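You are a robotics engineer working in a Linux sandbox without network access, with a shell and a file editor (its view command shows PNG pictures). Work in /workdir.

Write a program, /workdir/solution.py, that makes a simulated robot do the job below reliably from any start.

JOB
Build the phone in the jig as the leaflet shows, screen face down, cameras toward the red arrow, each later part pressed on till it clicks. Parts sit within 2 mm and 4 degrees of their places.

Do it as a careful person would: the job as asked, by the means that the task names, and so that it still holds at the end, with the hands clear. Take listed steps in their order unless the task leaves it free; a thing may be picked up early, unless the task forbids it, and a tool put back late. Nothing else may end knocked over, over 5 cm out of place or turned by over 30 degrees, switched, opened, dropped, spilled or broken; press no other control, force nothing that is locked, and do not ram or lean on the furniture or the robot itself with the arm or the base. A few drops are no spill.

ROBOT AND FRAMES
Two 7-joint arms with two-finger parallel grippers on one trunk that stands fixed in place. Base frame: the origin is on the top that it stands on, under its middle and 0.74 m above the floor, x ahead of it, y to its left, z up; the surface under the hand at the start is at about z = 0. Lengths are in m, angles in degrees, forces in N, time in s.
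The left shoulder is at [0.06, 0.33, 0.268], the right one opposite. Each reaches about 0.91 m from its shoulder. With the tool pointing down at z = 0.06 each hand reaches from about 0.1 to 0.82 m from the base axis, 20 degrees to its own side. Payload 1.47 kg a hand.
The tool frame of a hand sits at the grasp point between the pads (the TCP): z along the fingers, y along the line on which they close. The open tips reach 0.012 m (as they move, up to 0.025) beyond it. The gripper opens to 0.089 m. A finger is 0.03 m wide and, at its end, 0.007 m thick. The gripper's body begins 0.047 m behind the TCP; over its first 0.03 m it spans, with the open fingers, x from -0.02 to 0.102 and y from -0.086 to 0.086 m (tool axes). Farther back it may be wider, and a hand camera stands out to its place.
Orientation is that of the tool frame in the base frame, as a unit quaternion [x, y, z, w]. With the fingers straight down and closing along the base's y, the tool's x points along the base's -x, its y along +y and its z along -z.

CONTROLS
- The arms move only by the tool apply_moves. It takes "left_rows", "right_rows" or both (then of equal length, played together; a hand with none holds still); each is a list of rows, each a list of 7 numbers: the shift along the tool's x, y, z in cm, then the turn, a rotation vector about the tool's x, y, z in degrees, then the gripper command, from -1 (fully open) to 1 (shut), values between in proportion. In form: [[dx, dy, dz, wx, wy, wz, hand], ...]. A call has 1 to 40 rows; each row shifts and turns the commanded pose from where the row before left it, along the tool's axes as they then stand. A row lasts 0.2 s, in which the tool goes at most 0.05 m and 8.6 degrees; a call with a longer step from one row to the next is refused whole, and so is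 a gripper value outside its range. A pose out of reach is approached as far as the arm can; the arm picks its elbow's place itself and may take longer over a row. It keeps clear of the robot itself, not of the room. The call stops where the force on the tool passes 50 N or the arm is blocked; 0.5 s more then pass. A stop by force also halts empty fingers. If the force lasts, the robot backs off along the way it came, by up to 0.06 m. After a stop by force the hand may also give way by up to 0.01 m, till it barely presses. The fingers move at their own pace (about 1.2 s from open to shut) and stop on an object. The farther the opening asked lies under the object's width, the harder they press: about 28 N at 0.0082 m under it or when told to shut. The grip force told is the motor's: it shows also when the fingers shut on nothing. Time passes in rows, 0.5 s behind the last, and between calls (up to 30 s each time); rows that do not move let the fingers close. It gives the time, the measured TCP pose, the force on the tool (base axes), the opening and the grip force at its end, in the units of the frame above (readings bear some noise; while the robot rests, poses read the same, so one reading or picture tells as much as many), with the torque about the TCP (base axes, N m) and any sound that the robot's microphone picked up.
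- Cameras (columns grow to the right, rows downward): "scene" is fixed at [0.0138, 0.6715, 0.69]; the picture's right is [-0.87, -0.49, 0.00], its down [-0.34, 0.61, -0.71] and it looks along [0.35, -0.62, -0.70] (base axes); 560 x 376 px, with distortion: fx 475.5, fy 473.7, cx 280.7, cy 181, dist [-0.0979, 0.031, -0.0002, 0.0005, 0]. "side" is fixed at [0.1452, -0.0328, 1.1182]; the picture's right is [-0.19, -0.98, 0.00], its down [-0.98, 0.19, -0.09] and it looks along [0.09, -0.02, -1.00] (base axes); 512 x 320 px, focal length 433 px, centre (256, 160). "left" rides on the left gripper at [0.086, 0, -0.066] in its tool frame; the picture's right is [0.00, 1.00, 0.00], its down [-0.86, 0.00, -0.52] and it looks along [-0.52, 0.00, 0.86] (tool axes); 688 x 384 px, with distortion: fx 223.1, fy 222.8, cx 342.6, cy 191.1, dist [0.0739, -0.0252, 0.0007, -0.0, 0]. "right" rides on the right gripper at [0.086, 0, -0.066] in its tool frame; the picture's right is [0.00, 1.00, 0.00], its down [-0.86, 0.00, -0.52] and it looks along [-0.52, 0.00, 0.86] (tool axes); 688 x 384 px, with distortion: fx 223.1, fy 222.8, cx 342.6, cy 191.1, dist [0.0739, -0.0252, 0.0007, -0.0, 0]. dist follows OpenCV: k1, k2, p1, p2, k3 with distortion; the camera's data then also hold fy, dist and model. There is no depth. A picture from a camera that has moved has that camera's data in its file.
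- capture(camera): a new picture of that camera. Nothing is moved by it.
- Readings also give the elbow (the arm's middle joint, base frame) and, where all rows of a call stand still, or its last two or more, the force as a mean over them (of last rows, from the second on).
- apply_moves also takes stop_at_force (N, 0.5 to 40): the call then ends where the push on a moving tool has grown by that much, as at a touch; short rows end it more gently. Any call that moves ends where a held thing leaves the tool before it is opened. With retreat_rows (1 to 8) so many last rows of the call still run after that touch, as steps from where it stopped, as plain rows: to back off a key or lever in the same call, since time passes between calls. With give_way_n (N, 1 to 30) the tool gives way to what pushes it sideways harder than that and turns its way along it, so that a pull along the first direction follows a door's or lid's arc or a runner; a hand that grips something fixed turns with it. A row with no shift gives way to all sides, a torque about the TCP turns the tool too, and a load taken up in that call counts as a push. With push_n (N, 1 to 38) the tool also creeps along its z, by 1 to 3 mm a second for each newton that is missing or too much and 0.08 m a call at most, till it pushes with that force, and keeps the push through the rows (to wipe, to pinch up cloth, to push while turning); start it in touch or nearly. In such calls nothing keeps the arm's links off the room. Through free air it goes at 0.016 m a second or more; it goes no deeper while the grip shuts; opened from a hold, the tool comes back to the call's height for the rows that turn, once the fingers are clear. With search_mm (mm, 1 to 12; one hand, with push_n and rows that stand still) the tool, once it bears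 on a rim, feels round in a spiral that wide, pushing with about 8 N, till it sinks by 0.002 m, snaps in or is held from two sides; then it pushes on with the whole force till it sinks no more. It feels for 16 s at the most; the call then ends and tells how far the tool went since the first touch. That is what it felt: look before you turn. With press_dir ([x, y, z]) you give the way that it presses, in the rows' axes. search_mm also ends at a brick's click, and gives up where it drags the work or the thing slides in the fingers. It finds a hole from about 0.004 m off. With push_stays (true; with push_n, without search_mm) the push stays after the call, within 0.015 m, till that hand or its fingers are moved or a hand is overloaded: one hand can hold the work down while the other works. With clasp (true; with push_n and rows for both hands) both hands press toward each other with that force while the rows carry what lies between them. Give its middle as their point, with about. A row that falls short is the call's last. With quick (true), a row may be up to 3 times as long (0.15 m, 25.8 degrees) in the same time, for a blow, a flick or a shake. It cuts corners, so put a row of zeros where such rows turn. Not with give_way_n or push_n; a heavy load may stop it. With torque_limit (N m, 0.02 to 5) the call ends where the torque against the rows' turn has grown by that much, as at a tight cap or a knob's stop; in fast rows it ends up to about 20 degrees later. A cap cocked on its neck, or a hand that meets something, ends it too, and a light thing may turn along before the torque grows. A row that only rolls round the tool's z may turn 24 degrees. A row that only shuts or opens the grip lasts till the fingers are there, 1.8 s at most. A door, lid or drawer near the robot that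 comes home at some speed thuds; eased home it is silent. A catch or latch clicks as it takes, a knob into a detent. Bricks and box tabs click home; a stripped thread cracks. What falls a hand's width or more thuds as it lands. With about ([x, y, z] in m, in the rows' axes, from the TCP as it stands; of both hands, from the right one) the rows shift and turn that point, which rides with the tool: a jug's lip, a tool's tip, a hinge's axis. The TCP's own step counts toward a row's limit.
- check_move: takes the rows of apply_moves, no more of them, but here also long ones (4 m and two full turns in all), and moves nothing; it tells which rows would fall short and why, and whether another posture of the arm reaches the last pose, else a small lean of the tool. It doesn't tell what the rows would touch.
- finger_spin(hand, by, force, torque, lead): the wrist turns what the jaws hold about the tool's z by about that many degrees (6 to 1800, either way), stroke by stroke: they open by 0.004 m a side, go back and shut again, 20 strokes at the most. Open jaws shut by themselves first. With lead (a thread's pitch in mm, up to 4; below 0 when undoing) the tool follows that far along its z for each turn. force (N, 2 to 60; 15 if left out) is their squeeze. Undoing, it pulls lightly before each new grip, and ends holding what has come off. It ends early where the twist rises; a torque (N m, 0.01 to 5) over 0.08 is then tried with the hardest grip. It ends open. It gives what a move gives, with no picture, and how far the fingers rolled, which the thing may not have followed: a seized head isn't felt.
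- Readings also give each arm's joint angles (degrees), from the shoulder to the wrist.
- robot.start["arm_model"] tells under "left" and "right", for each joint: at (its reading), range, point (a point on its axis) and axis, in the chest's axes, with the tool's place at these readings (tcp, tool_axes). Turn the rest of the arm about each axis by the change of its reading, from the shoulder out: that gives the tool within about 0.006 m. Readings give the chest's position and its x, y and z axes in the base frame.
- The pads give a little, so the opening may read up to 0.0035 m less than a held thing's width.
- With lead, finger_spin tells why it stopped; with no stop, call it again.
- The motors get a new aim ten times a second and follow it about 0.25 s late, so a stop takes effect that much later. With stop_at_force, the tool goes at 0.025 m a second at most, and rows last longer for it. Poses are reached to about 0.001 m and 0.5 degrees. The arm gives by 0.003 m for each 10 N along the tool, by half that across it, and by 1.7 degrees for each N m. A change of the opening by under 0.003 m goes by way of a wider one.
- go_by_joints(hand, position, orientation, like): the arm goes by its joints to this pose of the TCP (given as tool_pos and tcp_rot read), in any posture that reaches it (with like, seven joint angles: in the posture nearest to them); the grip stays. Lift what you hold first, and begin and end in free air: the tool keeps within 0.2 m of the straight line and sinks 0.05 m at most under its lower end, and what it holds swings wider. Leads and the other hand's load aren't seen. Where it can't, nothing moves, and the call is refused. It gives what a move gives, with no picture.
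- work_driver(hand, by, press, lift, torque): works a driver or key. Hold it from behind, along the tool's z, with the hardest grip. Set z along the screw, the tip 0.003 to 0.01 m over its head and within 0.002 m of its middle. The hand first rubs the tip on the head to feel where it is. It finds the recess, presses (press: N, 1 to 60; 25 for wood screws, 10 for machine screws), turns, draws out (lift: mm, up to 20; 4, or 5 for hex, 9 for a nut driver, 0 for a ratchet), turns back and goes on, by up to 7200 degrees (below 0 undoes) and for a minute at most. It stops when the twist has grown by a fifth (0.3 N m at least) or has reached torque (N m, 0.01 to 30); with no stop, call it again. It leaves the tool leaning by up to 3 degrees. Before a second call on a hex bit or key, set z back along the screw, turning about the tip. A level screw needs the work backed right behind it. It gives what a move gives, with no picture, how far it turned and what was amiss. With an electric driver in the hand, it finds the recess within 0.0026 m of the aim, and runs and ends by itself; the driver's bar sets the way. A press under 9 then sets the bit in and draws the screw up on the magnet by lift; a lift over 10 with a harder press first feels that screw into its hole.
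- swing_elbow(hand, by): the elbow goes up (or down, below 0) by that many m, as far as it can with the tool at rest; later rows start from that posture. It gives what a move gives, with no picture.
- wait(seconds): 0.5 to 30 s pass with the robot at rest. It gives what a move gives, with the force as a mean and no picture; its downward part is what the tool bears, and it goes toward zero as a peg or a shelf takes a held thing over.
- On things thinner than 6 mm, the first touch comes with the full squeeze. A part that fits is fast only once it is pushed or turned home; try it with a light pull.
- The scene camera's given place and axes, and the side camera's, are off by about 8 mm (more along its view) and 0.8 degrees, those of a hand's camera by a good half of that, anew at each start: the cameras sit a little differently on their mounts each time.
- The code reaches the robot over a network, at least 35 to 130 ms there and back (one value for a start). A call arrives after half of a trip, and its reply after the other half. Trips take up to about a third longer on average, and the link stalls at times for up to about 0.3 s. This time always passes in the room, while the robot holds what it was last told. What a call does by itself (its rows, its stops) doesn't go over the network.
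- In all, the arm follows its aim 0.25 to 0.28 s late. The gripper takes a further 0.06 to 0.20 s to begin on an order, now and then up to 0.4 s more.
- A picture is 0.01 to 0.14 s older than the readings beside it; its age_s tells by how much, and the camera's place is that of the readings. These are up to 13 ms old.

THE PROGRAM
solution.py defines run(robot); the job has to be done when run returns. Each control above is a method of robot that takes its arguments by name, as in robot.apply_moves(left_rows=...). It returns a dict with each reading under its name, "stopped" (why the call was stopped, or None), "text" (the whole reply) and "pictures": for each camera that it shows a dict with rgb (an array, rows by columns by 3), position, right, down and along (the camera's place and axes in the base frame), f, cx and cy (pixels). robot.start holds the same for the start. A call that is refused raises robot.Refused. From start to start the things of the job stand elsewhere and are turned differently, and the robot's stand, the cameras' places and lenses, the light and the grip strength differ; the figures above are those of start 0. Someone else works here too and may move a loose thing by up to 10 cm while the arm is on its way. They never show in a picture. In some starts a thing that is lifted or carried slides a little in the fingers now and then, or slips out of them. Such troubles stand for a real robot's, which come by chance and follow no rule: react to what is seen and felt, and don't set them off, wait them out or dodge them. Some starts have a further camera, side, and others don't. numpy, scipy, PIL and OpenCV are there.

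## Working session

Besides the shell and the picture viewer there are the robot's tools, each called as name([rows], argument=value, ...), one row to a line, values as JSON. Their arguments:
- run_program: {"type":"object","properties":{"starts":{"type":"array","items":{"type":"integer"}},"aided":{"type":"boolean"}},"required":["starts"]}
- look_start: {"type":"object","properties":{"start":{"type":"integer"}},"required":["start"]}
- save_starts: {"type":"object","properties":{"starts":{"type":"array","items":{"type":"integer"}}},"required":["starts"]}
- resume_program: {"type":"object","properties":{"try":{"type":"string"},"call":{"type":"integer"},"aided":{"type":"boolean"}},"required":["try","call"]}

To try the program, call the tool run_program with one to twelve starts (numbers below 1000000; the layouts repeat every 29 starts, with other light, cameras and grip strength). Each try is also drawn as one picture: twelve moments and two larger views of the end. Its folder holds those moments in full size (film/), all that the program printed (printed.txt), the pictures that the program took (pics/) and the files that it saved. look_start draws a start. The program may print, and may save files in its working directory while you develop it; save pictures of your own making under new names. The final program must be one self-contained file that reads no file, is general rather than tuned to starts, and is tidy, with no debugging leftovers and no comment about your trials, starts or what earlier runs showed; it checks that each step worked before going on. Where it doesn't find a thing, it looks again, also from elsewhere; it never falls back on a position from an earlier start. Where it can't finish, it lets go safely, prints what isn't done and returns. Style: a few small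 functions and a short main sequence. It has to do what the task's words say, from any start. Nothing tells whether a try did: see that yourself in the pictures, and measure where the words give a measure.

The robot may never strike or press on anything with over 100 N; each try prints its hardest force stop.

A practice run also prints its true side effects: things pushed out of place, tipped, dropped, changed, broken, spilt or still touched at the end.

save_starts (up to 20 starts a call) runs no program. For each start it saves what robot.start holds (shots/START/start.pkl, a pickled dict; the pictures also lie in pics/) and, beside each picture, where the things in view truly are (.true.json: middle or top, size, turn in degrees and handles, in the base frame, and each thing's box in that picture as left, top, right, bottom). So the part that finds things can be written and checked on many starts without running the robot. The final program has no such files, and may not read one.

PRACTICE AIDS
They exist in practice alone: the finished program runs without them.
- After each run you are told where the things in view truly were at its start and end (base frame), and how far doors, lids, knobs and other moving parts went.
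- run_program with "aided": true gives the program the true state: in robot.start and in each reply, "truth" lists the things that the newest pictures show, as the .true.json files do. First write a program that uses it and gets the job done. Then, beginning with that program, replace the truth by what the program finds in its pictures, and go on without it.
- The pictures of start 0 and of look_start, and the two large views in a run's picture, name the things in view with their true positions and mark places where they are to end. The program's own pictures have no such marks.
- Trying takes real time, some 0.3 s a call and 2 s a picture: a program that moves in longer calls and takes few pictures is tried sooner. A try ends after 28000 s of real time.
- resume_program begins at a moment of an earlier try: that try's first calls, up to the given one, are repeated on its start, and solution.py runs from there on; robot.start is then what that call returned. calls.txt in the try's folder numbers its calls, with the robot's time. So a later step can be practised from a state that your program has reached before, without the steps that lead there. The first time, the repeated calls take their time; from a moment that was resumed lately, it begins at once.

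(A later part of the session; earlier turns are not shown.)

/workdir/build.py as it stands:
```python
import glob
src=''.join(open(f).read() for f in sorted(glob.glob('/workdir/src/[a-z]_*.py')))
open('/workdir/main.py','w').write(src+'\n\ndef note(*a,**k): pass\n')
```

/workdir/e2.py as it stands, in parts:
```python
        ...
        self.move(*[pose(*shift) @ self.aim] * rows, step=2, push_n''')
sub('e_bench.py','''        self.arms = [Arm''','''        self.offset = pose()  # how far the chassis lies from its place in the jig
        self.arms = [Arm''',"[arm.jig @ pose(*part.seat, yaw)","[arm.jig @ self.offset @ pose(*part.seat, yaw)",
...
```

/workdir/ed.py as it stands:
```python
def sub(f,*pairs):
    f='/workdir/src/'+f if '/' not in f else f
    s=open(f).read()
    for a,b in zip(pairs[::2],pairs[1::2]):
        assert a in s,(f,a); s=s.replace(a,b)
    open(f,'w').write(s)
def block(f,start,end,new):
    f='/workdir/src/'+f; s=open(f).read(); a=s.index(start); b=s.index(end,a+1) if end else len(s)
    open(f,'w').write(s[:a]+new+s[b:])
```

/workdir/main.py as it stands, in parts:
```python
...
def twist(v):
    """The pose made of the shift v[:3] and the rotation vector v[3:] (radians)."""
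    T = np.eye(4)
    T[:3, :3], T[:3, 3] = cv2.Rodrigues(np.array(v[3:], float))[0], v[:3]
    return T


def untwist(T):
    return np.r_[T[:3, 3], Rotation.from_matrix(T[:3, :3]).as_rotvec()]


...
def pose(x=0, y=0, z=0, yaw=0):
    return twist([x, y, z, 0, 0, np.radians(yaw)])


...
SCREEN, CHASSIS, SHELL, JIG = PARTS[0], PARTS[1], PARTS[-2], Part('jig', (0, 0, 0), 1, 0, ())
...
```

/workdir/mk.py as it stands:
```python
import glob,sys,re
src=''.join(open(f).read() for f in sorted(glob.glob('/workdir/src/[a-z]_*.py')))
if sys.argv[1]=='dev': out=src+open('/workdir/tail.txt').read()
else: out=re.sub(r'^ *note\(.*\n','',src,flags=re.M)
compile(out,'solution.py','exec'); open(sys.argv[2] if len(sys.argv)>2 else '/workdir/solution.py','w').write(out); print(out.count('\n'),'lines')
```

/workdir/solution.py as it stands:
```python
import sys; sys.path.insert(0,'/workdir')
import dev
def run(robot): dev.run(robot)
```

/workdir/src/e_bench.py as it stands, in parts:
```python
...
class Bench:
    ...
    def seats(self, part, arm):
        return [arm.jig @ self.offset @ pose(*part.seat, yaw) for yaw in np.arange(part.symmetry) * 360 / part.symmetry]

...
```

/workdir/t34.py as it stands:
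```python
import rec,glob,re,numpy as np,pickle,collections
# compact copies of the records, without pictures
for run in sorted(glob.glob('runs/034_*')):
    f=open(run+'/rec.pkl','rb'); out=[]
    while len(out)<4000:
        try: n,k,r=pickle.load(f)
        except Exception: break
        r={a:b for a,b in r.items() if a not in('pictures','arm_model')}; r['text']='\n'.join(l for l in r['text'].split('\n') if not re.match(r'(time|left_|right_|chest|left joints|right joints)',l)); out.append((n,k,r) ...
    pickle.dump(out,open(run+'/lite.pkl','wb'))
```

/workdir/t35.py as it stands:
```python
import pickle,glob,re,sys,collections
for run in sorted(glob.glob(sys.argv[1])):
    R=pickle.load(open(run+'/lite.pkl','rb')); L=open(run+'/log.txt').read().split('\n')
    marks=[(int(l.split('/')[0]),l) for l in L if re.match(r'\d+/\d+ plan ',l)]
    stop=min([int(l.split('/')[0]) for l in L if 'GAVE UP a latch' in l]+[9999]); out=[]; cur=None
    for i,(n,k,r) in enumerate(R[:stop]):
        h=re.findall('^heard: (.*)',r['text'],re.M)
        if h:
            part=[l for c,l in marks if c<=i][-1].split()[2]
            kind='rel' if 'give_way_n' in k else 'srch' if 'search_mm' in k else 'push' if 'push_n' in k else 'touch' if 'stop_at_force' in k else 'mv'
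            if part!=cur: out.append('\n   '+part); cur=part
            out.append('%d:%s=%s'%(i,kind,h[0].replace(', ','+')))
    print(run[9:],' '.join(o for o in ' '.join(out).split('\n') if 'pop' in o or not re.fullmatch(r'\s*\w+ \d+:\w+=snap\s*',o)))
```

```bash
cd /workdir && export OMP_NUM_THREADS=1 OPENBLAS_NUM_THREADS=1 && python - <<'EOF'
from ed import *
sub('e_bench.py','''        return [arm.jig @ self.offset @ pose(*part.seat, yaw)''','''        """The poses in which the part may sit. The back shell has to fit both the chassis and the jig."""
        offset = twist(untwist(self.offset) / (2 if part is SHELL else 1))
        return [arm.jig @ offset @ pose(*part.seat, yaw)''')
sub('/workdir/tail.txt','3200','2500')
EOF
python build.py; python mk.py dev; python -m pyflakes solution.py 2>/dev/null | head; timeout 40 python smoke2.py 1 2>&1 | tail -3; df -h /workdir | tail -1
```

```text
1828 lines
{'straightened': 72, 'press': 22, 'dragged': 1, 'examined': 41, 'plan': 27, 'before grip': 20, 'gripped': 17, 'in hand': 13, 'touch': 13, 'in place': 1, 'push': 19, 'to press': 21, 'pressed': 34, 'gave up': 2, 'set down': 5, 'chassis': 1, 'TROUBLE': 10, 'the hand did not get to the part': 7, 'near': 7, 'edges': 3, 'the part is no longer there': 3}
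/dev/vda        252G  7.8G   74G  10% /
```

run_program(starts=[200,201,202,203,204,205,206,207,208,209,210,211])

```text
start 200: the program ran to its end; ended at 2539 s after 1803 calls; force stops 0; side effects: none; picture: runs/044_start200/film.png
truly, at the start (base frame, m): touch screen middle [0.29, -0.168, 0.014], turned -88.0 degrees; phone chassis middle [0.38, -0.164, 0.015], turned -88.0 degrees; headphone socket middle [0.242, 0.277, 0.016], turned -85.0 degrees; earpiece middle [0.502, 0.093, 0.002], turned 105.0 degrees; selfie camera middle [0.425, 0.176, 0.008], turned 80.0 degrees; port board middle [0.307, 0.166, 0.015], turned -85.0 degrees; loudspeaker middle [0.557, 0.264, 0.002], turned 101.0 degrees; vibration motor middle [0.217, 0.329, 0.005], turned 119.0 degrees; mainboard middle [0.295, -0.285, 0.015], turned -88.0 degrees; wide camera middle [0.418, 0.05, 0.002], turned 101.0 degrees; zoom camera middle [0.435, 0.091, 0.002], turned -139.0 degrees; chip shield middle [0.363, 0.171, 0.015], turned -85.0 degrees; card reader middle [0.41, 0.291, 0.015], turned -85.0 degrees; pouch battery middle [0.385, -0.281, 0.016], turned -88.0 degrees; board cover middle [0.156, -0.204, 0.004], turned -69.0 degrees; speaker cover middle [0.158, 0.334, 0.003], turned 89.0 degrees
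truly, at the end (base frame, m): touch screen middle [0.313, 0.03, 0.015], turned -90.0 degrees; phone chassis middle [0.313, 0.03, 0.018], turned -90.0 degrees; headphone socket middle [0.329, 0.083, 0.021], turned -91.0 degrees; port board middle [0.313, -0.018, 0.02], turned -90.0 degrees; loudspeaker middle [0.33, -0.018, 0.02], turned -90.0 degrees; mainboard middle [0.313, 0.06, 0.02], turned -90.0 degrees; wide camera middle [0.328, 0.067, 0.023], turned 90.0 degrees; zoom camera middle [0.328, 0.051, 0.023], turned -90.0 degrees; chip shield middle [0.311, 0.06, 0.022], turned 92.0 degrees; card reader middle [0.296, 0.06, 0.022], turned 90.0 degrees; pouch battery middle [0.313, 0.018, 0.021], turned -90.0 degrees; board cover middle [0.313, 0.066, 0.022], turned -90.0 degrees; speaker cover middle [0.313, -0.018, 0.021], turned -90.0 degrees; back shell middle [0.478, -0.124, 0.012], turned -106.0 degrees; camera bezel middle [0.414, 0.233, 0.015], turned -85.0 degrees; battery cover middle [0.313, 0.73, 0.029], turned -90.0 degrees
Stopped: the time is up. Not built in: back shell, camera bezel
1803 calls, cpu 180 time 2538.8

start 201: the program ran to its end; ended at 1575 s after 1067 calls; force stops 0; side effects: none; picture: runs/044_start201/film.png
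truly, at the start (base frame, m): touch screen middle [0.19, -0.207, 0.014], turned -93.0 degrees; phone chassis middle [0.28, -0.211, 0.015], turned -93.0 degrees; headphone socket middle [0.278, 0.3, 0.016], turned -90.0 degrees; earpiece middle [0.493, 0.275, 0.008], turned 151.0 degrees; selfie camera middle [0.384, 0.219, 0.008], turned 145.0 degrees; port board middle [0.333, 0.184, 0.015], turned -90.0 degrees; loudspeaker middle [0.175, 0.121, 0.002], turned 3.0 degrees; vibration motor middle [0.298, -0.042, 0.008], turned 12.0 degrees; mainboard middle [0.184, -0.324, 0.015], turned -93.0 degrees; wide camera middle [0.494, 0.373, 0.002], turned -174.0 degrees; zoom camera middle [0.174, 0.337, 0.002], turned -58.0 degrees; chip shield middle [0.389, 0.183, 0.015], turned -90.0 degrees; card reader middle [0.446, 0.299, 0.015], turned -90.0 degrees; pouch battery middle [0.274, -0.328, 0.016], turned -93.0 degrees; board cover middle [0.348, -0.353, 0.01], turned -41.0 degrees; speaker cover middle [0.51, 0.295, 0.006], turned 84.0 degrees
truly, at the end (base frame, m): touch screen middle [0.313, 0.03, 0.015], turned -90.0 degrees; phone chassis middle [0.313, 0.03, 0.018], turned -90.0 degrees; port board middle [0.313, -0.018, 0.02], turned -91.0 degrees; loudspeaker middle [0.33, -0.018, 0.02], turned 90.0 degrees; mainboard middle [0.313, 0.06, 0.02], turned -91.0 degrees; chip shield middle [0.312, 0.06, 0.022], turned -91.0 degrees; card reader middle [0.297, 0.06, 0.022], turned 89.0 degrees; pouch battery middle [0.313, 0.019, 0.022], turned -90.0 degrees; board cover middle [0.313, 0.066, 0.022], turned -91.0 degrees; speaker cover middle [0.313, -0.017, 0.021], turned -91.0 degrees; back shell middle [0.313, 0.03, 0.022], turned -90.0 degrees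; camera bezel middle [0.328, 0.06, 0.029], turned 90.0 degrees; battery cover middle [0.313, 0.73, 0.029], turned -90.0 degrees; cracked display middle [0.283, 0.92, 0.014], turned -90.0 degrees; scrap tray middle [0.418, 0.945, 0.012], turned -90.0 degrees
1067 calls, cpu 156 time 1574.6

start 202: the program ran to its end; ended at 1503 s after 1037 calls; force stops 0; side effects: none; picture: runs/044_start202/film.png
truly, at the start (base frame, m): touch screen middle [0.177, -0.214, 0.014], turned -86.0 degrees; phone chassis middle [0.267, -0.207, 0.015], turned -86.0 degrees; headphone socket middle [0.288, 0.339, 0.016], turned -86.0 degrees; earpiece middle [0.107, 0.174, 0.002], turned -145.0 degrees; selfie camera middle [0.498, 0.317, 0.008], turned -69.0 degrees; port board middle [0.352, 0.228, 0.015], turned -86.0 degrees; loudspeaker middle [0.399, 0.096, 0.002], turned -177.0 degrees; vibration motor middle [0.364, 0.324, 0.008], turned -147.0 degrees; mainboard middle [0.185, -0.33, 0.015], turned -86.0 degrees; wide camera middle [0.294, -0.022, 0.016], turned -66.0 degrees; zoom camera middle [0.425, 0.168, 0.002], turned 69.0 degrees; chip shield middle [0.408, 0.231, 0.015], turned -86.0 degrees; card reader middle [0.456, 0.351, 0.015], turned -86.0 degrees; pouch battery middle [0.275, -0.324, 0.016], turned -86.0 degrees; board cover middle [0.553, -0.318, 0.004], turned 163.0 degrees; speaker cover middle [0.186, 0.309, 0.003], turned -153.0 degrees
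truly, at the end (base frame, m): touch screen middle [0.313, 0.03, 0.015], turned -90.0 degrees; phone chassis middle [0.313, 0.03, 0.018], turned -90.0 degrees; port board middle [0.313, -0.019, 0.02], turned -91.0 degrees; loudspeaker middle [0.33, -0.018, 0.02], turned -90.0 degrees; mainboard middle [0.313, 0.059, 0.02], turned -90.0 degrees; wide camera middle [0.328, 0.067, 0.023], turned 180.0 degrees; chip shield middle [0.311, 0.059, 0.022], turned -90.0 degrees; card reader middle [0.296, 0.059, 0.022], turned 90.0 degrees; pouch battery middle [0.313, 0.017, 0.021], turned -90.0 degrees; board cover middle [0.313, 0.066, 0.022], turned -90.0 degrees; speaker cover middle [0.313, -0.018, 0.021], turned 90.0 degrees; back shell middle [0.313, 0.03, 0.022], turned -90.0 degrees; camera bezel middle [0.328, 0.059, 0.029], turned 90.0 degrees; battery cover middle [0.313, 0.73, 0.029], turned -90.0 degrees; cracked display middle [0.283, 0.92, 0.014], turned -90.0 degrees; scrap tray middle [0.418, 0.945, 0.012], turned -90.0 degrees
1037 calls, cpu 130 time 1502.6

start 203: the program ran to its end; ended at 2123 s after 1572 calls; force stops 0; side effects: none; picture: runs/044_start203/film.png
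truly, at the start (base frame, m): touch screen middle [0.237, -0.226, 0.014], turned -87.0 degrees; phone chassis middle [0.327, -0.222, 0.015], turned -87.0 degrees; headphone socket middle [0.233, 0.307, 0.016], turned -93.0 degrees; earpiece middle [0.229, -0.119, 0.002], turned 47.0 degrees; selfie camera middle [0.26, 0.175, 0.008], turned 123.0 degrees; port board middle [0.282, 0.188, 0.015], turned -93.0 degrees; loudspeaker middle [0.163, 0.158, 0.002], turned -59.0 degrees; vibration motor middle [0.387, -0.089, 0.002], turned -126.0 degrees; mainboard middle [0.242, -0.343, 0.015], turned -87.0 degrees; wide camera middle [0.19, 0.314, 0.002], turned 151.0 degrees; zoom camera middle [0.468, 0.3, 0.002], turned -47.0 degrees; chip shield middle [0.338, 0.185, 0.015], turned -93.0 degrees; card reader middle [0.4, 0.297, 0.015], turned -93.0 degrees; pouch battery middle [0.332, -0.339, 0.016], turned -87.0 degrees; board cover middle [0.296, -0.467, 0.004], turned -166.0 degrees; speaker cover middle [0.329, 0.018, 0.006], turned -79.0 degrees
truly, at the end (base frame, m): touch screen middle [0.263, -0.02, 0.015], turned -90.0 degrees; phone chassis middle [0.263, -0.02, 0.018], turned -90.0 degrees; earpiece middle [0.263, 0.033, 0.02], turned -91.0 degrees; port board middle [0.263, -0.068, 0.02], turned -91.0 degrees; loudspeaker middle [0.28, -0.068, 0.02], turned -90.0 degrees; mainboard middle [0.263, 0.01, 0.02], turned -90.0 degrees; wide camera middle [0.278, 0.018, 0.023], turned -1.0 degrees; zoom camera middle [0.278, 0.002, 0.023], turned 90.0 degrees; chip shield middle [0.262, 0.01, 0.022], turned 90.0 degrees; card reader middle [0.247, 0.01, 0.022], turned 90.0 degrees; pouch battery middle [0.263, -0.032, 0.022], turned -90.0 degrees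; board cover middle [0.263, 0.016, 0.022], turned -90.0 degrees; speaker cover middle [0.263, -0.067, 0.021], turned 90.0 degrees; back shell middle [0.263, -0.02, 0.022], turned -90.0 degrees; camera bezel middle [0.397, 0.239, 0.015], turned -93.0 degrees; battery cover middle [0.263, 0.68, 0.029], turned -90.0 degrees
Stopped: a latch came open as the back shell went in. Not built in: camera bezel
1572 calls, cpu 164 time 2122.5

start 204: the program ran to its end; ended at 1323 s after 927 calls; force stops 0; side effects: none; picture: runs/044_start204/film.png
truly, at the start (base frame, m): touch screen middle [0.22, -0.165, 0.014], turned -115.0 degrees; phone chassis middle [0.301, -0.203, 0.015], turned -115.0 degrees; headphone socket middle [0.296, 0.341, 0.016], turned -96.0 degrees; earpiece middle [0.435, 0.037, 0.002], turned 160.0 degrees; selfie camera middle [0.44, 0.113, 0.002], turned -88.0 degrees; port board middle [0.339, 0.219, 0.015], turned -96.0 degrees; loudspeaker middle [0.249, 0.339, 0.002], turned 58.0 degrees; mainboard middle [0.17, -0.271, 0.015], turned -115.0 degrees; wide camera middle [0.377, 0.002, 0.007], turned 135.0 degrees; zoom camera middle [0.187, 0.122, 0.002], turned 104.0 degrees; chip shield middle [0.394, 0.213, 0.015], turned -96.0 degrees; card reader middle [0.463, 0.323, 0.015], turned -96.0 degrees; pouch battery middle [0.252, -0.309, 0.016], turned -115.0 degrees; board cover middle [0.591, -0.25, 0.004], turned -147.0 degrees; speaker cover middle [0.261, -0.023, 0.006], turned -23.0 degrees; back shell middle [0.331, -0.375, 0.01], turned -120.0 degrees
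truly, at the end (base frame, m): touch screen middle [0.313, 0.03, 0.015], turned -90.0 degrees; phone chassis middle [0.313, 0.03, 0.018], turned -90.0 degrees; port board middle [0.313, -0.019, 0.02], turned -91.0 degrees; loudspeaker middle [0.33, -0.018, 0.02], turned 90.0 degrees; mainboard middle [0.313, 0.059, 0.02], turned -90.0 degrees; chip shield middle [0.312, 0.059, 0.022], turned -91.0 degrees; card reader middle [0.297, 0.059, 0.022], turned 90.0 degrees; pouch battery middle [0.313, 0.017, 0.021], turned -90.0 degrees; board cover middle [0.313, 0.066, 0.022], turned -90.0 degrees; speaker cover middle [0.313, -0.018, 0.021], turned 91.0 degrees; back shell middle [0.313, 0.03, 0.022], turned -90.0 degrees; camera bezel middle [0.328, 0.059, 0.029], turned 90.0 degrees
927 calls, cpu 132 time 1323.4

start 205: the program ran to its end; ended at 1438 s after 976 calls; force stops 0; side effects: none; picture: runs/044_start205/film.png
truly, at the start (base frame, m): touch screen middle [0.182, 0.08, 0.014], turned -104.0 degrees; phone chassis middle [0.269, 0.057, 0.015], turned -104.0 degrees; headphone socket middle [0.159, 0.435, 0.016], turned -70.0 degrees; earpiece middle [0.199, 0.29, 0.002], turned -74.0 degrees; selfie camera middle [0.312, 0.475, 0.008], turned -123.0 degrees; port board middle [0.251, 0.345, 0.015], turned -70.0 degrees; loudspeaker middle [0.481, 0.494, 0.002], turned -27.0 degrees; vibration motor middle [0.316, 0.427, 0.008], turned 11.0 degrees; mainboard middle [0.153, -0.034, 0.015], turned -104.0 degrees; wide camera middle [0.118, 0.456, 0.005], turned 84.0 degrees; zoom camera middle [0.416, 0.566, 0.002], turned -122.0 degrees; chip shield middle [0.304, 0.365, 0.015], turned -70.0 degrees; card reader middle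 [0.317, 0.493, 0.015], turned -70.0 degrees; pouch battery middle [0.24, -0.056, 0.016], turned -104.0 degrees; board cover middle [0.31, -0.124, 0.007], turned 17.0 degrees; speaker cover middle [0.371, 0.489, 0.006], turned 54.0 degrees
truly, at the end (base frame, m): touch screen middle [0.313, 0.23, 0.015], turned -90.0 degrees; phone chassis middle [0.313, 0.23, 0.018], turned -90.0 degrees; port board middle [0.313, 0.181, 0.02], turned -90.0 degrees; loudspeaker middle [0.33, 0.182, 0.02], turned -90.0 degrees; mainboard middle [0.313, 0.259, 0.02], turned -90.0 degrees; wide camera middle [0.328, 0.267, 0.023], turned -2.0 degrees; chip shield middle [0.311, 0.259, 0.022], turned -90.0 degrees; card reader middle [0.296, 0.259, 0.022], turned 90.0 degrees; pouch battery middle [0.313, 0.217, 0.021], turned -90.0 degrees; board cover middle [0.313, 0.266, 0.022], turned -90.0 degrees; speaker cover middle [0.313, 0.182, 0.021], turned -90.0 degrees; back shell middle [0.313, 0.23, 0.022], turned -90.0 degrees; camera bezel middle [0.328, 0.259, 0.029], turned 90.0 degrees; small parts board middle [0.266, 0.413, 0.007], turned -70.0 degrees
976 calls, cpu 127 time 1437.5

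start 206: the program ran to its end; ended at 1627 s after 1175 calls; force stops 0; side effects: none; picture: runs/044_start206/film.png
truly, at the start (base frame, m): touch screen middle [0.204, -0.249, 0.014], turned -70.0 degrees; phone chassis middle [0.289, -0.218, 0.015], turned -70.0 degrees; headphone socket middle [0.258, 0.275, 0.016], turned -77.0 degrees; earpiece middle [0.325, 0.176, 0.012], turned -38.0 degrees; selfie camera middle [0.35, 0.19, 0.008], turned -96.0 degrees; port board middle [0.34, 0.176, 0.015], turned -77.0 degrees; loudspeaker middle [0.364, 0.394, 0.002], turned 154.0 degrees; vibration motor middle [0.472, 0.278, 0.008], turned 72.0 degrees; mainboard middle [0.244, -0.359, 0.015], turned -70.0 degrees; wide camera middle [0.216, 0.052, 0.002], turned -116.0 degrees; zoom camera middle [0.562, 0.352, 0.002], turned 60.0 degrees; chip shield middle [0.394, 0.189, 0.015], turned -77.0 degrees; card reader middle [0.422, 0.314, 0.015], turned -77.0 degrees; pouch battery middle [0.329, -0.328, 0.016], turned -70.0 degrees; board cover middle [0.374, -0.199, 0.01], turned 19.0 degrees; speaker cover middle [0.251, 0.18, 0.006], turned 51.0 degrees
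truly, at the end (base frame, m): touch screen middle [0.313, 0.03, 0.015], turned -90.0 degrees; phone chassis middle [0.313, 0.03, 0.018], turned -90.0 degrees; port board middle [0.313, -0.018, 0.02], turned -91.0 degrees; loudspeaker middle [0.33, -0.018, 0.02], turned 90.0 degrees; mainboard middle [0.313, 0.06, 0.02], turned -93.0 degrees; wide camera middle [0.328, 0.067, 0.023], turned 179.0 degrees; chip shield middle [0.311, 0.06, 0.022], turned -92.0 degrees; card reader middle [0.296, 0.061, 0.022], turned 89.0 degrees; pouch battery middle [0.313, 0.018, 0.021], turned -91.0 degrees; board cover middle [0.313, 0.066, 0.022], turned -91.0 degrees; speaker cover middle [0.313, -0.017, 0.021], turned -90.0 degrees; back shell middle [0.313, 0.03, 0.022], turned -90.0 degrees; camera bezel middle [0.328, 0.06, 0.029], turned 90.0 degrees; battery cover middle [0.313, 0.73, 0.029], turned -90.0 degrees; cracked display middle [0.283, 0.92, 0.014], turned -90.0 degrees; scrap tray middle [0.418, 0.945, 0.012], turned -90.0 degrees
1173 calls, cpu 142 time 1627.3

start 207: the program ran to its end; ended at 1494 s after 1132 calls; force stops 0; side effects: none; picture: runs/044_start207/film.png
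truly, at the start (base frame, m): touch screen middle [0.206, -0.256, 0.014], turned -90.0 degrees; phone chassis middle [0.296, -0.255, 0.015], turned -90.0 degrees; headphone socket middle [0.294, 0.204, 0.016], turned -88.0 degrees; earpiece middle [0.332, 0.091, 0.008], turned -142.0 degrees; port board middle [0.354, 0.09, 0.015], turned -88.0 degrees; loudspeaker middle [0.372, 0.279, 0.002], turned 161.0 degrees; vibration motor middle [0.105, 0.2, 0.002], turned -49.0 degrees; mainboard middle [0.207, -0.373, 0.015], turned -90.0 degrees; wide camera middle [0.155, 0.248, 0.002], turned 169.0 degrees; zoom camera middle [0.195, 0.026, 0.002], turned -150.0 degrees; chip shield middle [0.41, 0.092, 0.015], turned -88.0 degrees; card reader middle [0.462, 0.21, 0.015], turned -88.0 degrees; pouch battery middle [0.297, -0.372, 0.016], turned -90.0 degrees; board cover middle [0.304, -0.478, 0.004], turned -56.0 degrees; speaker cover middle [0.181, -0.131, 0.003], turned 23.0 degrees; back shell middle [0.473, -0.387, 0.009], turned -42.0 degrees
truly, at the end (base frame, m): touch screen middle [0.313, -0.07, 0.015], turned -90.0 degrees; phone chassis middle [0.313, -0.07, 0.018], turned -90.0 degrees; selfie camera middle [0.297, -0.017, 0.02], turned -90.0 degrees; port board middle [0.313, -0.118, 0.02], turned -89.0 degrees; loudspeaker middle [0.331, -0.118, 0.02], turned -90.0 degrees; vibration motor middle [0.296, -0.118, 0.02], turned -47.0 degrees; mainboard middle [0.313, -0.04, 0.02], turned -90.0 degrees; wide camera middle [0.328, -0.033, 0.023], turned -91.0 degrees; zoom camera middle [0.328, -0.049, 0.023], turned 90.0 degrees; chip shield middle [0.312, -0.04, 0.022], turned 92.0 degrees; card reader middle [0.297, -0.04, 0.022], turned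 90.0 degrees; pouch battery middle [0.313, -0.082, 0.021], turned -90.0 degrees; board cover middle [0.313, -0.034, 0.022], turned -90.0 degrees; speaker cover middle [0.313, -0.118, 0.021], turned 90.0 degrees; back shell middle [0.473, -0.387, 0.009], turned -42.0 degrees; camera bezel middle [0.464, 0.152, 0.015], turned -88.0 degrees
Stopped: a latch came open as the board cover went in. Not built in: back shell, camera bezel
1132 calls, cpu 118 time 1493.5

start 208: the program ran to its end; ended at 1539 s after 1078 calls; force stops 0; side effects: none; picture: runs/044_start208/film.png
truly, at the start (base frame, m): touch screen middle [0.263, -0.092, 0.014], turned -99.0 degrees; phone chassis middle [0.352, -0.106, 0.015], turned -99.0 degrees; headphone socket middle [0.271, 0.35, 0.016], turned -88.0 degrees; earpiece middle [0.232, 0.123, 0.002], turned 160.0 degrees; port board middle [0.332, 0.237, 0.015], turned -88.0 degrees; loudspeaker middle [0.357, 0.441, 0.002], turned -33.0 degrees; vibration motor middle [0.25, 0.157, 0.002], turned -153.0 degrees; mainboard middle [0.245, -0.208, 0.015], turned -99.0 degrees; wide camera middle [0.454, 0.341, 0.008], turned -65.0 degrees; zoom camera middle [0.418, 0.172, 0.002], turned -118.0 degrees; chip shield middle [0.388, 0.239, 0.015], turned -88.0 degrees; card reader middle [0.439, 0.357, 0.015], turned -88.0 degrees; pouch battery middle [0.334, -0.222, 0.016], turned -99.0 degrees; board cover middle [0.277, -0.32, 0.004], turned 11.0 degrees; speaker cover middle [0.415, 0.082, 0.003], turned -140.0 degrees; back shell middle [0.469, -0.202, 0.011], turned 165.0 degrees
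truly, at the end (base frame, m): touch screen middle [0.313, 0.08, 0.015], turned -90.0 degrees; phone chassis middle [0.313, 0.08, 0.018], turned -90.0 degrees; port board middle [0.313, 0.032, 0.02], turned -90.0 degrees; loudspeaker middle [0.33, 0.032, 0.02], turned 90.0 degrees; mainboard middle [0.313, 0.11, 0.02], turned -89.0 degrees; wide camera middle [0.328, 0.118, 0.023], turned -90.0 degrees; chip shield middle [0.311, 0.11, 0.022], turned 91.0 degrees; card reader middle [0.296, 0.11, 0.022], turned -89.0 degrees; pouch battery middle [0.313, 0.068, 0.021], turned -90.0 degrees; board cover middle [0.313, 0.116, 0.022], turned -90.0 degrees; speaker cover middle [0.313, 0.033, 0.021], turned -90.0 degrees; back shell middle [0.313, 0.08, 0.022], turned -90.0 degrees; camera bezel middle [0.328, 0.11, 0.029], turned 90.0 degrees; battery cover middle [0.313, 0.78, 0.029], turned -90.0 degrees; front shell middle [0.313, 0.78, 0.024], turned -90.0 degrees
1078 calls, cpu 138 time 1538.7

start 209: the program ran to its end; ended at 2764 s after 2137 calls; force stops 0; side effects: none; picture: runs/044_start209/film.png
truly, at the start (base frame, m): touch screen middle [0.178, -0.227, 0.014], turned -70.0 degrees; phone chassis middle [0.263, -0.196, 0.015], turned -70.0 degrees; headphone socket middle [0.287, 0.313, 0.016], turned -86.0 degrees; earpiece middle [0.314, 0.125, 0.004], turned 164.0 degrees; selfie camera middle [0.239, 0.118, 0.002], turned -124.0 degrees; port board middle [0.352, 0.202, 0.015], turned -86.0 degrees; loudspeaker middle [0.271, 0.037, 0.012], turned -66.0 degrees; vibration motor middle [0.319, 0.02, 0.016], turned -118.0 degrees; mainboard middle [0.218, -0.337, 0.015], turned -70.0 degrees; wide camera middle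 [0.44, 0.125, 0.002], turned 19.0 degrees; zoom camera middle [0.152, 0.006, 0.002], turned -19.0 degrees; chip shield middle [0.408, 0.206, 0.015], turned -86.0 degrees; card reader middle [0.455, 0.326, 0.015], turned -86.0 degrees; pouch battery middle [0.302, -0.306, 0.016], turned -70.0 degrees; board cover middle [0.439, -0.29, 0.007], turned -96.0 degrees; speaker cover middle [0.199, 0.167, 0.003], turned 116.0 degrees
truly, at the end (base frame, m): touch screen middle [0.344, 0.024, 0.015], turned -139.0 degrees; phone chassis middle [0.344, 0.024, 0.018], turned -139.0 degrees; headphone socket middle [0.395, 0.046, 0.02], turned -140.0 degrees; earpiece middle [0.385, 0.059, 0.02], turned -140.0 degrees; selfie camera middle [0.374, 0.071, 0.02], turned 128.0 degrees; port board middle [0.308, -0.008, 0.02], turned -139.0 degrees; loudspeaker middle [0.319, -0.021, 0.02], turned -139.0 degrees; mainboard middle [0.367, 0.043, 0.021], turned -136.0 degrees; wide camera middle [0.383, 0.037, 0.024], turned -47.0 degrees; zoom camera middle [0.371, 0.026, 0.024], turned -137.0 degrees; chip shield middle [0.366, 0.044, 0.023], turned -138.0 degrees; card reader middle [0.355, 0.055, 0.023], turned 41.0 degrees; pouch battery middle [0.335, 0.016, 0.021], turned -139.0 degrees; board cover middle [0.434, -0.296, 0.007], turned -96.0 degrees; speaker cover middle [0.308, -0.007, 0.021], turned 41.0 degrees; back shell middle [0.437, 0.022, 0.006], turned 84.0 degrees
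Stopped: the time is up. Not built in: board cover, back shell, camera bezel
2137 calls, cpu 139 time 2764.4

start 210: the program ran to its end; ended at 2028 s after 1413 calls; force stops 0; side effects: none; picture: runs/044_start210/film.png
truly, at the start (base frame, m): touch screen middle [0.259, -0.183, 0.014], turned -74.0 degrees; phone chassis middle [0.345, -0.158, 0.015], turned -74.0 degrees; headphone socket middle [0.27, 0.36, 0.016], turned -110.0 degrees; earpiece middle [0.308, 0.012, 0.016], turned -71.0 degrees; selfie camera middle [0.476, 0.246, 0.002], turned -31.0 degrees; port board middle [0.282, 0.231, 0.015], turned -110.0 degrees; loudspeaker middle [0.407, 0.043, 0.002], turned 98.0 degrees; vibration motor middle [0.597, 0.294, 0.002], turned -86.0 degrees; mainboard middle [0.292, -0.295, 0.015], turned -74.0 degrees; wide camera middle [0.426, 0.083, 0.002], turned -105.0 degrees; zoom camera middle [0.473, 0.069, 0.002], turned -81.0 degrees; chip shield middle [0.335, 0.212, 0.015], turned -110.0 degrees; card reader middle [0.428, 0.301, 0.015], turned -110.0 degrees; pouch battery middle [0.378, -0.27, 0.016], turned -74.0 degrees; board cover middle [0.514, -0.282, 0.007], turned 61.0 degrees; speaker cover middle [0.18, 0.022, 0.003], turned -104.0 degrees
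truly, at the end (base frame, m): touch screen middle [0.313, 0.03, 0.015], turned -90.0 degrees; phone chassis middle [0.313, 0.03, 0.018], turned -90.0 degrees; port board middle [0.313, -0.019, 0.02], turned -90.0 degrees; loudspeaker middle [0.33, -0.018, 0.02], turned -90.0 degrees; mainboard middle [0.313, 0.059, 0.02], turned -91.0 degrees; wide camera middle [0.328, 0.067, 0.023], turned 90.0 degrees; chip shield middle [0.312, 0.059, 0.022], turned 90.0 degrees; card reader middle [0.297, 0.06, 0.022], turned -90.0 degrees; pouch battery middle [0.313, 0.017, 0.021], turned -90.0 degrees; board cover middle [0.313, 0.066, 0.022], turned -90.0 degrees; speaker cover middle [0.313, -0.018, 0.021], turned -90.0 degrees; back shell middle [0.313, 0.03, 0.022], turned -90.0 degrees; camera bezel middle [0.328, 0.059, 0.029], turned 90.0 degrees; battery cover middle [0.313, 0.73, 0.029], turned -90.0 degrees; cracked display middle [0.283, 0.92, 0.014], turned -90.0 degrees; scrap tray middle [0.418, 0.945, 0.012], turned -90.0 degrees
1413 calls, cpu 153 time 2027.8

start 211: the program ran to its end; ended at 1311 s after 922 calls; force stops 0; side effects: none; picture: runs/044_start211/film.png
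truly, at the start (base frame, m): touch screen middle [0.147, -0.079, 0.014], turned -103.0 degrees; phone chassis middle [0.235, -0.098, 0.015], turned -103.0 degrees; headphone socket middle [0.207, 0.353, 0.016], turned -97.0 degrees; earpiece middle [0.419, 0.444, 0.002], turned -179.0 degrees; selfie camera middle [0.33, 0.443, 0.002], turned -175.0 degrees; port board middle [0.248, 0.231, 0.015], turned -97.0 degrees; loudspeaker middle [0.291, 0.412, 0.002], turned 169.0 degrees; vibration motor middle [0.305, 0.12, 0.002], turned -118.0 degrees; mainboard middle [0.121, -0.193, 0.015], turned -103.0 degrees; wide camera middle [0.256, 0.155, 0.008], turned 86.0 degrees; chip shield middle [0.304, 0.224, 0.015], turned -97.0 degrees; card reader middle [0.374, 0.332, 0.015], turned -97.0 degrees; pouch battery middle [0.209, -0.213, 0.016], turned -103.0 degrees; board cover middle [0.324, -0.326, 0.004], turned 127.0 degrees; speaker cover middle [0.039, 0.176, 0.003], turned -63.0 degrees; back shell middle [0.354, -0.037, 0.01], turned 59.0 degrees
truly, at the end (base frame, m): touch screen middle [0.213, 0.08, 0.015], turned -90.0 degrees; phone chassis middle [0.213, 0.08, 0.018], turned -90.0 degrees; port board middle [0.213, 0.031, 0.02], turned -89.0 degrees; loudspeaker middle [0.23, 0.032, 0.02], turned 90.0 degrees; mainboard middle [0.213, 0.109, 0.02], turned -90.0 degrees; chip shield middle [0.212, 0.109, 0.022], turned 90.0 degrees; card reader middle [0.197, 0.109, 0.022], turned 90.0 degrees; pouch battery middle [0.213, 0.067, 0.021], turned -90.0 degrees; board cover middle [0.213, 0.116, 0.022], turned -91.0 degrees; speaker cover middle [0.213, 0.032, 0.021], turned -90.0 degrees; back shell middle [0.213, 0.08, 0.022], turned -90.0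 degrees; camera bezel middle [0.228, 0.109, 0.029], turned 90.0 degrees; battery cover middle [0.213, 0.78, 0.029], turned -90.0 degrees; leaflet middle [0.539, 0.78, 0.133], turned -90.0 degrees; scrap tray middle [0.318, 0.995, 0.012], turned -90.0 degrees
922 calls, cpu 109 time 1311.4
```

```bash
cd /workdir; sed -n '/^def let_go/,$p' src/f_hands.py
```

```text
def let_go(arm, part):
    """Opens the fingers while they give way, since a small sideways push pops a latch,
    and then wider, so that they take no rim along."""
    arm.opening = arm.width + (8 if part.length > 50 else 4)
    arm.push_down(2, rows=2, give_way_n=2)
    arm.rise(2)
    arm.grip(arm.width + 8)
    arm.rise(12)


def seen_grasp(arm, part, hold, grasp):
    """The grasp as a picture shows it, if the part has slid in the fingers."""
    held, (patch,) = fit(part.model, [arm.shoot()], arm.T @ inv(grasp), [1.5, 1.5, 0.3, 1, 1, 1])
    seen = squared(inv(held) @ arm.T, hold)
    note('in hand', likeness(held, patch), untwist(inv(arm.T @ inv(grasp)) @ held)[:3], np.degrees(untwist(inv(arm.T @ inv(grasp)) @ held)[3:]), arm.width, truth=part.name)
    return seen if likeness(held, patch) > 0.3 and distance(inv(seen), inv(grasp)) > 0.8 else grasp


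def push_home(bench, arm, heard):
    """Pushes down, gently and then firmly, till there is a new sound or the hand gets no deeper."""
    for force in (3, 5):
        for _ in range(5):
            before = arm.T
            if len(bench.sounds) == heard:
                arm.push_down(force)
                note('push', force, arm.T[:3, 3] - before[:3, 3], arm.load, bench.sounds[heard:])
            if arm.over(before) > -1:
                break


def feel_in(bench, arm, part, goal):
    """Sinks to the goal and, if the part comes down on a rim, feels round for its pocket."""
    heard = len(bench.sounds)
    arm.feel_down(arm.over(goal) + 2)
    note('touch', (arm.T - goal)[:3, 3] @ arm.jig[:3, :3], bench.sounds[heard:])
    if part is not SCREEN:
        push_home(bench, arm, heard)
    if part.pocket and len(bench.sounds) == heard and arm.over(goal) > 0.2:
        arm.push_down(3, search_mm=2)
        note('search', (arm.T - goal)[:3, 3] @ arm.jig[:3, :3], bench.sounds[heard:], arm.stopped, arm.width)


def dab_in(bench, arm, part, goal):
    """Lowers a large part at one spot after another till it goes in, since dragging it would pop latches."""
    heard, height = len(bench.sounds), arm.over(goal)
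    for count, nudge in enumerate(NUDGES):
        if len(bench.sounds) > heard:
            break
        arm.feel_down(height + 2)
        note('touch', (arm.T - goal)[:3, 3] @ arm.jig[:3, :3], bench.sounds[heard:], count)
        if arm.over(goal) < 6.3 or count > 5:
            push_home(bench, arm, heard)
        if 'snap' in bench.sounds[heard:]:
            return True
        if len(bench.sounds) == heard and arm.over(goal) < 0.6:
            return not part.legged  # nothing would keep a loose cover straight
        arm.rise(height - arm.over(goal))
        arm.settle(pose(*arm.jig[:3, :3] @ [*nudge, height]) @ goal, 0.6, 1)
    return False


def insert(bench, arm, part, hold, grasp, seat):
    """Puts the part into its place, and tells whether it was let go there."""
    goal = seat @ seen_grasp(arm, part, hold, grasp)
    arm.settle(raised(goal, max(3, 0.9 * part.model.size[2]) + 3 * (part.length > 60)), 0.45, 1)
    bench.expect(part, seat)
    if not holding(arm, hold):
        raise Trouble('the part was lost over its place')
    if part.hover:
        arm.settle(raised(goal, part.hover), 0.35, 0.3)
        note('hover', (arm.T - goal)[:3, 3] @ arm.jig[:3, :3], bench.slack(), arm.load)
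        arm.grip(arm.width + 4)
        arm.rise(14)
        return True
    if part.length < 30 or part is SCREEN or not part.pocket:
        feel_in(bench, arm, part, goal)
    elif not dab_in(bench, arm, part, goal):
        return False
    let_go(arm, part)
    return True


def touch(arm, point, heading):
    """Brings the corners of the shut fingers down on the point, with this heading or else another."""
    goals = [pose(*point, heading + angle) @ Hold(pose(), 0, 30).tool for angle in (0, 180, 90, 270)]
    arm.opening = 0
    goal = next((goal for goal in sorted(goals, key=lambda goal: arm.strain(goal) > 6) if arm.go(raised(goal, 17))), None)
    if goal is None:
        raise Trouble('the hand did not get over the part')
    arm.grip(0)
    arm.settle(raised(goal, 5), 1, 1)
    arm.feel_down(10)
    note('press', arm.T[:3, 3] - goal[:3, 3], arm.sounds.count('snap') - arm.sounds.count('pop'))


def press(bench, arm, part):
    """Presses on the middle of the part till it clicks."""
    seat, snaps = bench.seats(part, arm)[0], bench.snaps()
    top = max(overlap(seat[None, :3, 3], *thing) for thing in bench.standing(arm) + [(part.model, seat)])
    note('to press', part.name)
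    touch(arm, raised(seat, top)[:3, 3], yaw_of(arm.T))
    for force in (3, 5):
        if bench.snaps() == snaps:
            arm.push_down(force)
            note('pressed', force, bench.slack())
    arm.rise(17)


def fasten(bench, arm):
    """Latches again whatever has popped: the newest part, one that it sits on, or one beside it."""
    stack = bench.built[-1:]
    for part in bench.built[:0:-1]:
        offset = np.subtract(stack[-1].seat, part.seat)
        if offset[2] > 0 and all(np.abs(offset[:2]) < part.model.size[:2] / 2):
            stack.append(part)
    beside = sorted((part for part in bench.built[1:] if part not in stack), key=lambda part: norm(np.subtract(part.seat, stack[0].seat)))
    for part in (stack[1:] + stack[:1] + beside) * 2:
        if bench.slack() > 0:
            press(bench, arm, part)
    if bench.slack() > 0:
        raise Trouble(f'a latch came open as the {stack[0].name} went in')


def measure_chassis(bench):
    """Finds how the chassis lies, since the later parts have to go by it, and returns how far aside its ends are."""
    views = bench.look_round(apply(bench.arms[0].jig, CHASSIS.seat), 45)
    arm, seat = views[0].arm, views[0].arm.jig @ pose(*CHASSIS.seat)
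    T, patches = fit(assembly(bench.built[1:]), [view for view in views if view.arm is arm], seat, [2, 2, 0.1, 0.1, 0.1, 3])
    note('chassis', (inv(seat) @ T)[:2, 3], yaw_of(inv(seat) @ T), [likeness(T, patch) for patch in patches], arm.side, truth=CHASSIS.name)
    seen = np.mean([likeness(T, patch) for patch in patches]) > LEAST
    bench.offset = pose(*(inv(seat) @ T)[:2, 3], 0, yaw_of(inv(seat) @ T)) if seen else pose()
    return np.abs(apply(bench.offset, [(60, 0, 0), (-60, 0, 0)])[:, 1]).max()


def reseat_chassis(bench):
    """Takes the chassis by two brackets, undoes its latch with a sideways push and latches it in the middle of the jig."""
    hold = Hold(pose(33, 0, 1), 50.1, 30, play=5)
    arm = min(bench.arms, key=lambda arm: arm.strain(arm.jig @ pose(*CHASSIS.seat) @ hold.tool) + arm.parked)
    T, seat = bench.seats(CHASSIS, arm)[0], arm.jig @ pose(*CHASSIS.seat)
    bench.use(arm).opening = hold.opening
    if arm.go(raised(T @ hold.tool, 22)):
        with suppress(Trouble):
            grasp = close_on(arm, T, hold, 4)
            for push in (4, 5.5, 7, 9, 12):
                if bench.slack() <= 0:
                    arm.move(*[T @ pose(y=-np.copysign(push, yaw_of(bench.offset))) @ grasp] * 2, step=2)
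                    note('shoved', push, arm.load, bench.slack())
            arm.move(*[raised(seat @ grasp, 2)] * 3)
            held, _ = fit(assembly(bench.built[1:]), [arm.shoot()], arm.T @ inv(grasp), [1.5, 1.5, 0.3, 1, 1, 2])
            goal = seat @ hold.frame @ pose(yaw=yaw_of(arm.T) - yaw_of(held)) @ inv(hold.frame) @ grasp
            arm.settle(raised(goal, 1.2), 0.35, 1)
            note('shifted', (arm.T - seat @ hold.tool)[:3, 3] @ arm.jig[:3, :3], yaw_of(arm.T) - yaw_of(seat @ hold.tool), arm.load, arm.width, bench.slack())
            push_home(bench, arm, len(bench.sounds))
            let_go(arm, CHASSIS)
        arm.rise(12)
    fasten(bench, arm)


def square_chassis(bench):
    """The chassis latches wherever it lies, but the back shell only fits if it lies square."""
    for last in (False, False, False, True):
        if CHASSIS not in bench.built or SHELL in bench.built or measure_chassis(bench) < 0.85 or last:
            return
        reseat_chassis(bench)


def lies_in_place(arm, part, seat, tolerance):
    arm.opening = FULL_WIDTH
    arm.rise(55)
    arm.grip(FULL_WIDTH)
    T, (patch,) = fit(part.model, [arm.shoot()], seat, [2, 2, 0.3, 1, 1, 5])
    error = norm(apply(T, part.model.points) - apply(seat, part.model.points), axis=1).max()
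    note('in place', likeness(T, patch), error, truth=part.name)
    return likeness(T, patch) > 0.2 and error < tolerance


def handle(bench, found, failed, to_seat=True):
    """Makes one move with the part, or with another that is in its way. Returns the arm that put it into the phone."""
    part, others = found.part, neighbours(bench, found)
    move = None if any(overlap(found.outline, other.part.model, other.T) > 3 and other.centre[2] > found.centre[2] + 2 for other in others) \
        else plan(bench, found, others, failed, to_seat)
    if not move:
        if not others or not to_seat:
            raise Trouble(f'no grip was found for the {part.name}')
        handle(bench, locate(bench, min(others, key=lambda other: norm(other.centre - found.centre)).part), failed, to_seat=False)
        return None
    arm, hold, end, seated = move
    failed.append(found.T @ hold.tool)
    bench.vacated.append(found)
    grasp = take(bench.use(arm), found, hold)
    arrived, snaps = carry(bench, arm, part, hold, grasp, end), bench.snaps()
    if arrived and not seated:
        return set_down(bench, arm, part, grasp, end)
    if not arrived or not insert(bench, arm, part, hold, grasp, end):
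        put_back(bench, arm, found, hold, grasp)
        fasten(bench, arm)
        return square_chassis(bench)
    if part is SCREEN:
        return arm if lies_in_place(arm, part, end, 2.5) else None
    if bench.snaps() == snaps:
        press(bench, arm, part)
    if bench.snaps() > snaps:
        return arm
    if part.two_faced and lies_in_place(arm, part, end, 1.7):
        bench.expect(part, part.flipped(end))
    return None


def recover(bench):
    """Sets down whatever a hand still holds and lifts it clear."""
    for arm in bench.arms:
        if not arm.parked:
            if arm.squeeze > 4 and arm.width > 3:
                arm.feel_down(arm.T[2, 3] - 20, step=3)
                arm.grip(arm.width + 6)
            arm.rise(25)


def persist(bench, part, *steps):
    """Finds the part and tries the steps on it by turns, till one succeeds."""
    failed = []
    for step in (steps * ATTEMPTS)[:ATTEMPTS]:
        if max(arm.time for arm in bench.arms) > TIME_LIMIT:
            raise Trouble('the time is up')
        for arm in bench.arms:
            arm.opening = FULL_WIDTH
        found = locate(bench, part, failed)
        try:
            result = step(bench, found, failed)
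            if result:
                return result
        except Trouble as trouble:
            note('TROUBLE', trouble)
            recover(bench)
    raise Trouble(f'the {part.name} could not be handled')


def in_the_way(bench, points):
    """Whether any of the points lies where the phone or the fingers that build it will be."""
    x, y, z = np.abs(apply(inv(bench.arms[0].jig), points)).T
    return np.any((x < 68) & (y < 35 + 10 * (x < 25)) & (z > 13.5))


def move_aside(bench, found, failed):
    return not in_the_way(bench, found.outline) or handle(bench, found, failed, to_seat=False)


def drag_inward(bench, found, failed):
    """Slides a part on the jig's bed away from the stops, with the shut fingers on its top."""
    arm = bench.nearest(found.centre)[0]
    if not covers(Sighting(SCREEN, arm.jig, 1), found.centre):
        return move_aside(bench, found, failed)
    inward = arm.jig[:3, :2] @ np.sign(apply(inv(arm.jig), found.centre)[:2]) * -0.7
    touch(bench.use(arm), 2 * found.centre - found.foot + 4 * inward, np.degrees(np.arctan2(inward[1], inward[0])) + 90)
    arm.push_down(3, shift=18 * inward)
    note('dragged', found.centre, truth=found.part.name)
    arm.rise(17)
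    return bench.expect(found.part, pose(*12 * inward) @ found.T)


def clear_jig(bench):
    """Moves loose parts out of the jig: those known to lie there, then whatever else shows on its plain bed."""
    for spot in bench.waiting():
        if in_the_way(bench, spot.outline + [0, 0, 20]):
            persist(bench, spot.part, move_aside, drag_inward)
    bed = plane(raised(bench.arms[0].jig, 15), (50, 114), 1)
    for _ in range(4):
        edges = blur(np.float32(roughness(bench.look_round(bed[25, 57], 50), bed)), 3)
        note('bed', edges.max())
        if edges.max() < 0.04:
            return
        point = bed[np.unravel_index(np.argmax(edges), edges.shape)]
        views = bench.look_round(point, 30)
        found = likeliest(examine(part, views, point) for part in PARTS if part.length < 60)[0]
        note('in the bed', found.part.name, found.score, found.centre, truth=found.part.name)
        if found.score > FAIR:
            bench.expect(found.part, found.T)
            persist(bench, found.part, move_aside, drag_inward)


def install(bench, part):
    pops = bench.sounds.count('pop')
    arm = persist(bench, part, handle)
    bench.built.append(part)
    fasten(bench, arm)
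    if part is CHASSIS or bench.sounds.count('pop') > pops:
        square_chassis(bench)


def prepare(bench):
    find_jig(bench)
    for arm in bench.arms[::-1]:
        calibrate(bench, arm)
    survey(bench)
    clear_jig(bench)


def run(robot):
    bench = Bench(robot)
    try:
        prepare(bench)
        for part in PARTS:
            install(bench, part)
    except Trouble as trouble:
        print(f'Stopped: {trouble}. Not built in:', ', '.join(part.name for part in PARTS if part not in bench.built) or 'nothing')
        recover(bench)
    for arm in bench.arms:
        arm.park()
```

```bash
cd /workdir; export OMP_NUM_THREADS=1 OPENBLAS_NUM_THREADS=1; sed -i 's/034/044/' t34.py; timeout 200 python t34.py; timeout 60 python t35.py 'runs/044_*' | cut -c1-400
```

```text
start200     zoom 1206:push=snap+pop 1207:rel=snap 
start201     card 834:touch=snap 835:rel=pop 844:push=snap 
start202 
start203     back 1275:touch=snap 1276:rel=pop 1360:push=pop
start204 
start205     phone 238:touch=snap 257:mv=pop 267:push=snap     zoom 597:touch=snap+pop 598:rel=snap 
start206     zoom 584:touch=snap+pop 593:touch=snap 
start207     card 641:touch=snap 642:rel=pop 651:push=snap     board 849:push=snap+pop
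start208 
start209     wide 647:touch=snap 648:rel=pop 656:touch=snap     card 687:touch=snap+pop 696:touch=snap     board 866:mv=snap+pop 870:mv=pop+thud
start210 
start211     phone 249:push=snap 275:mv=pop 283:push=snap 
```

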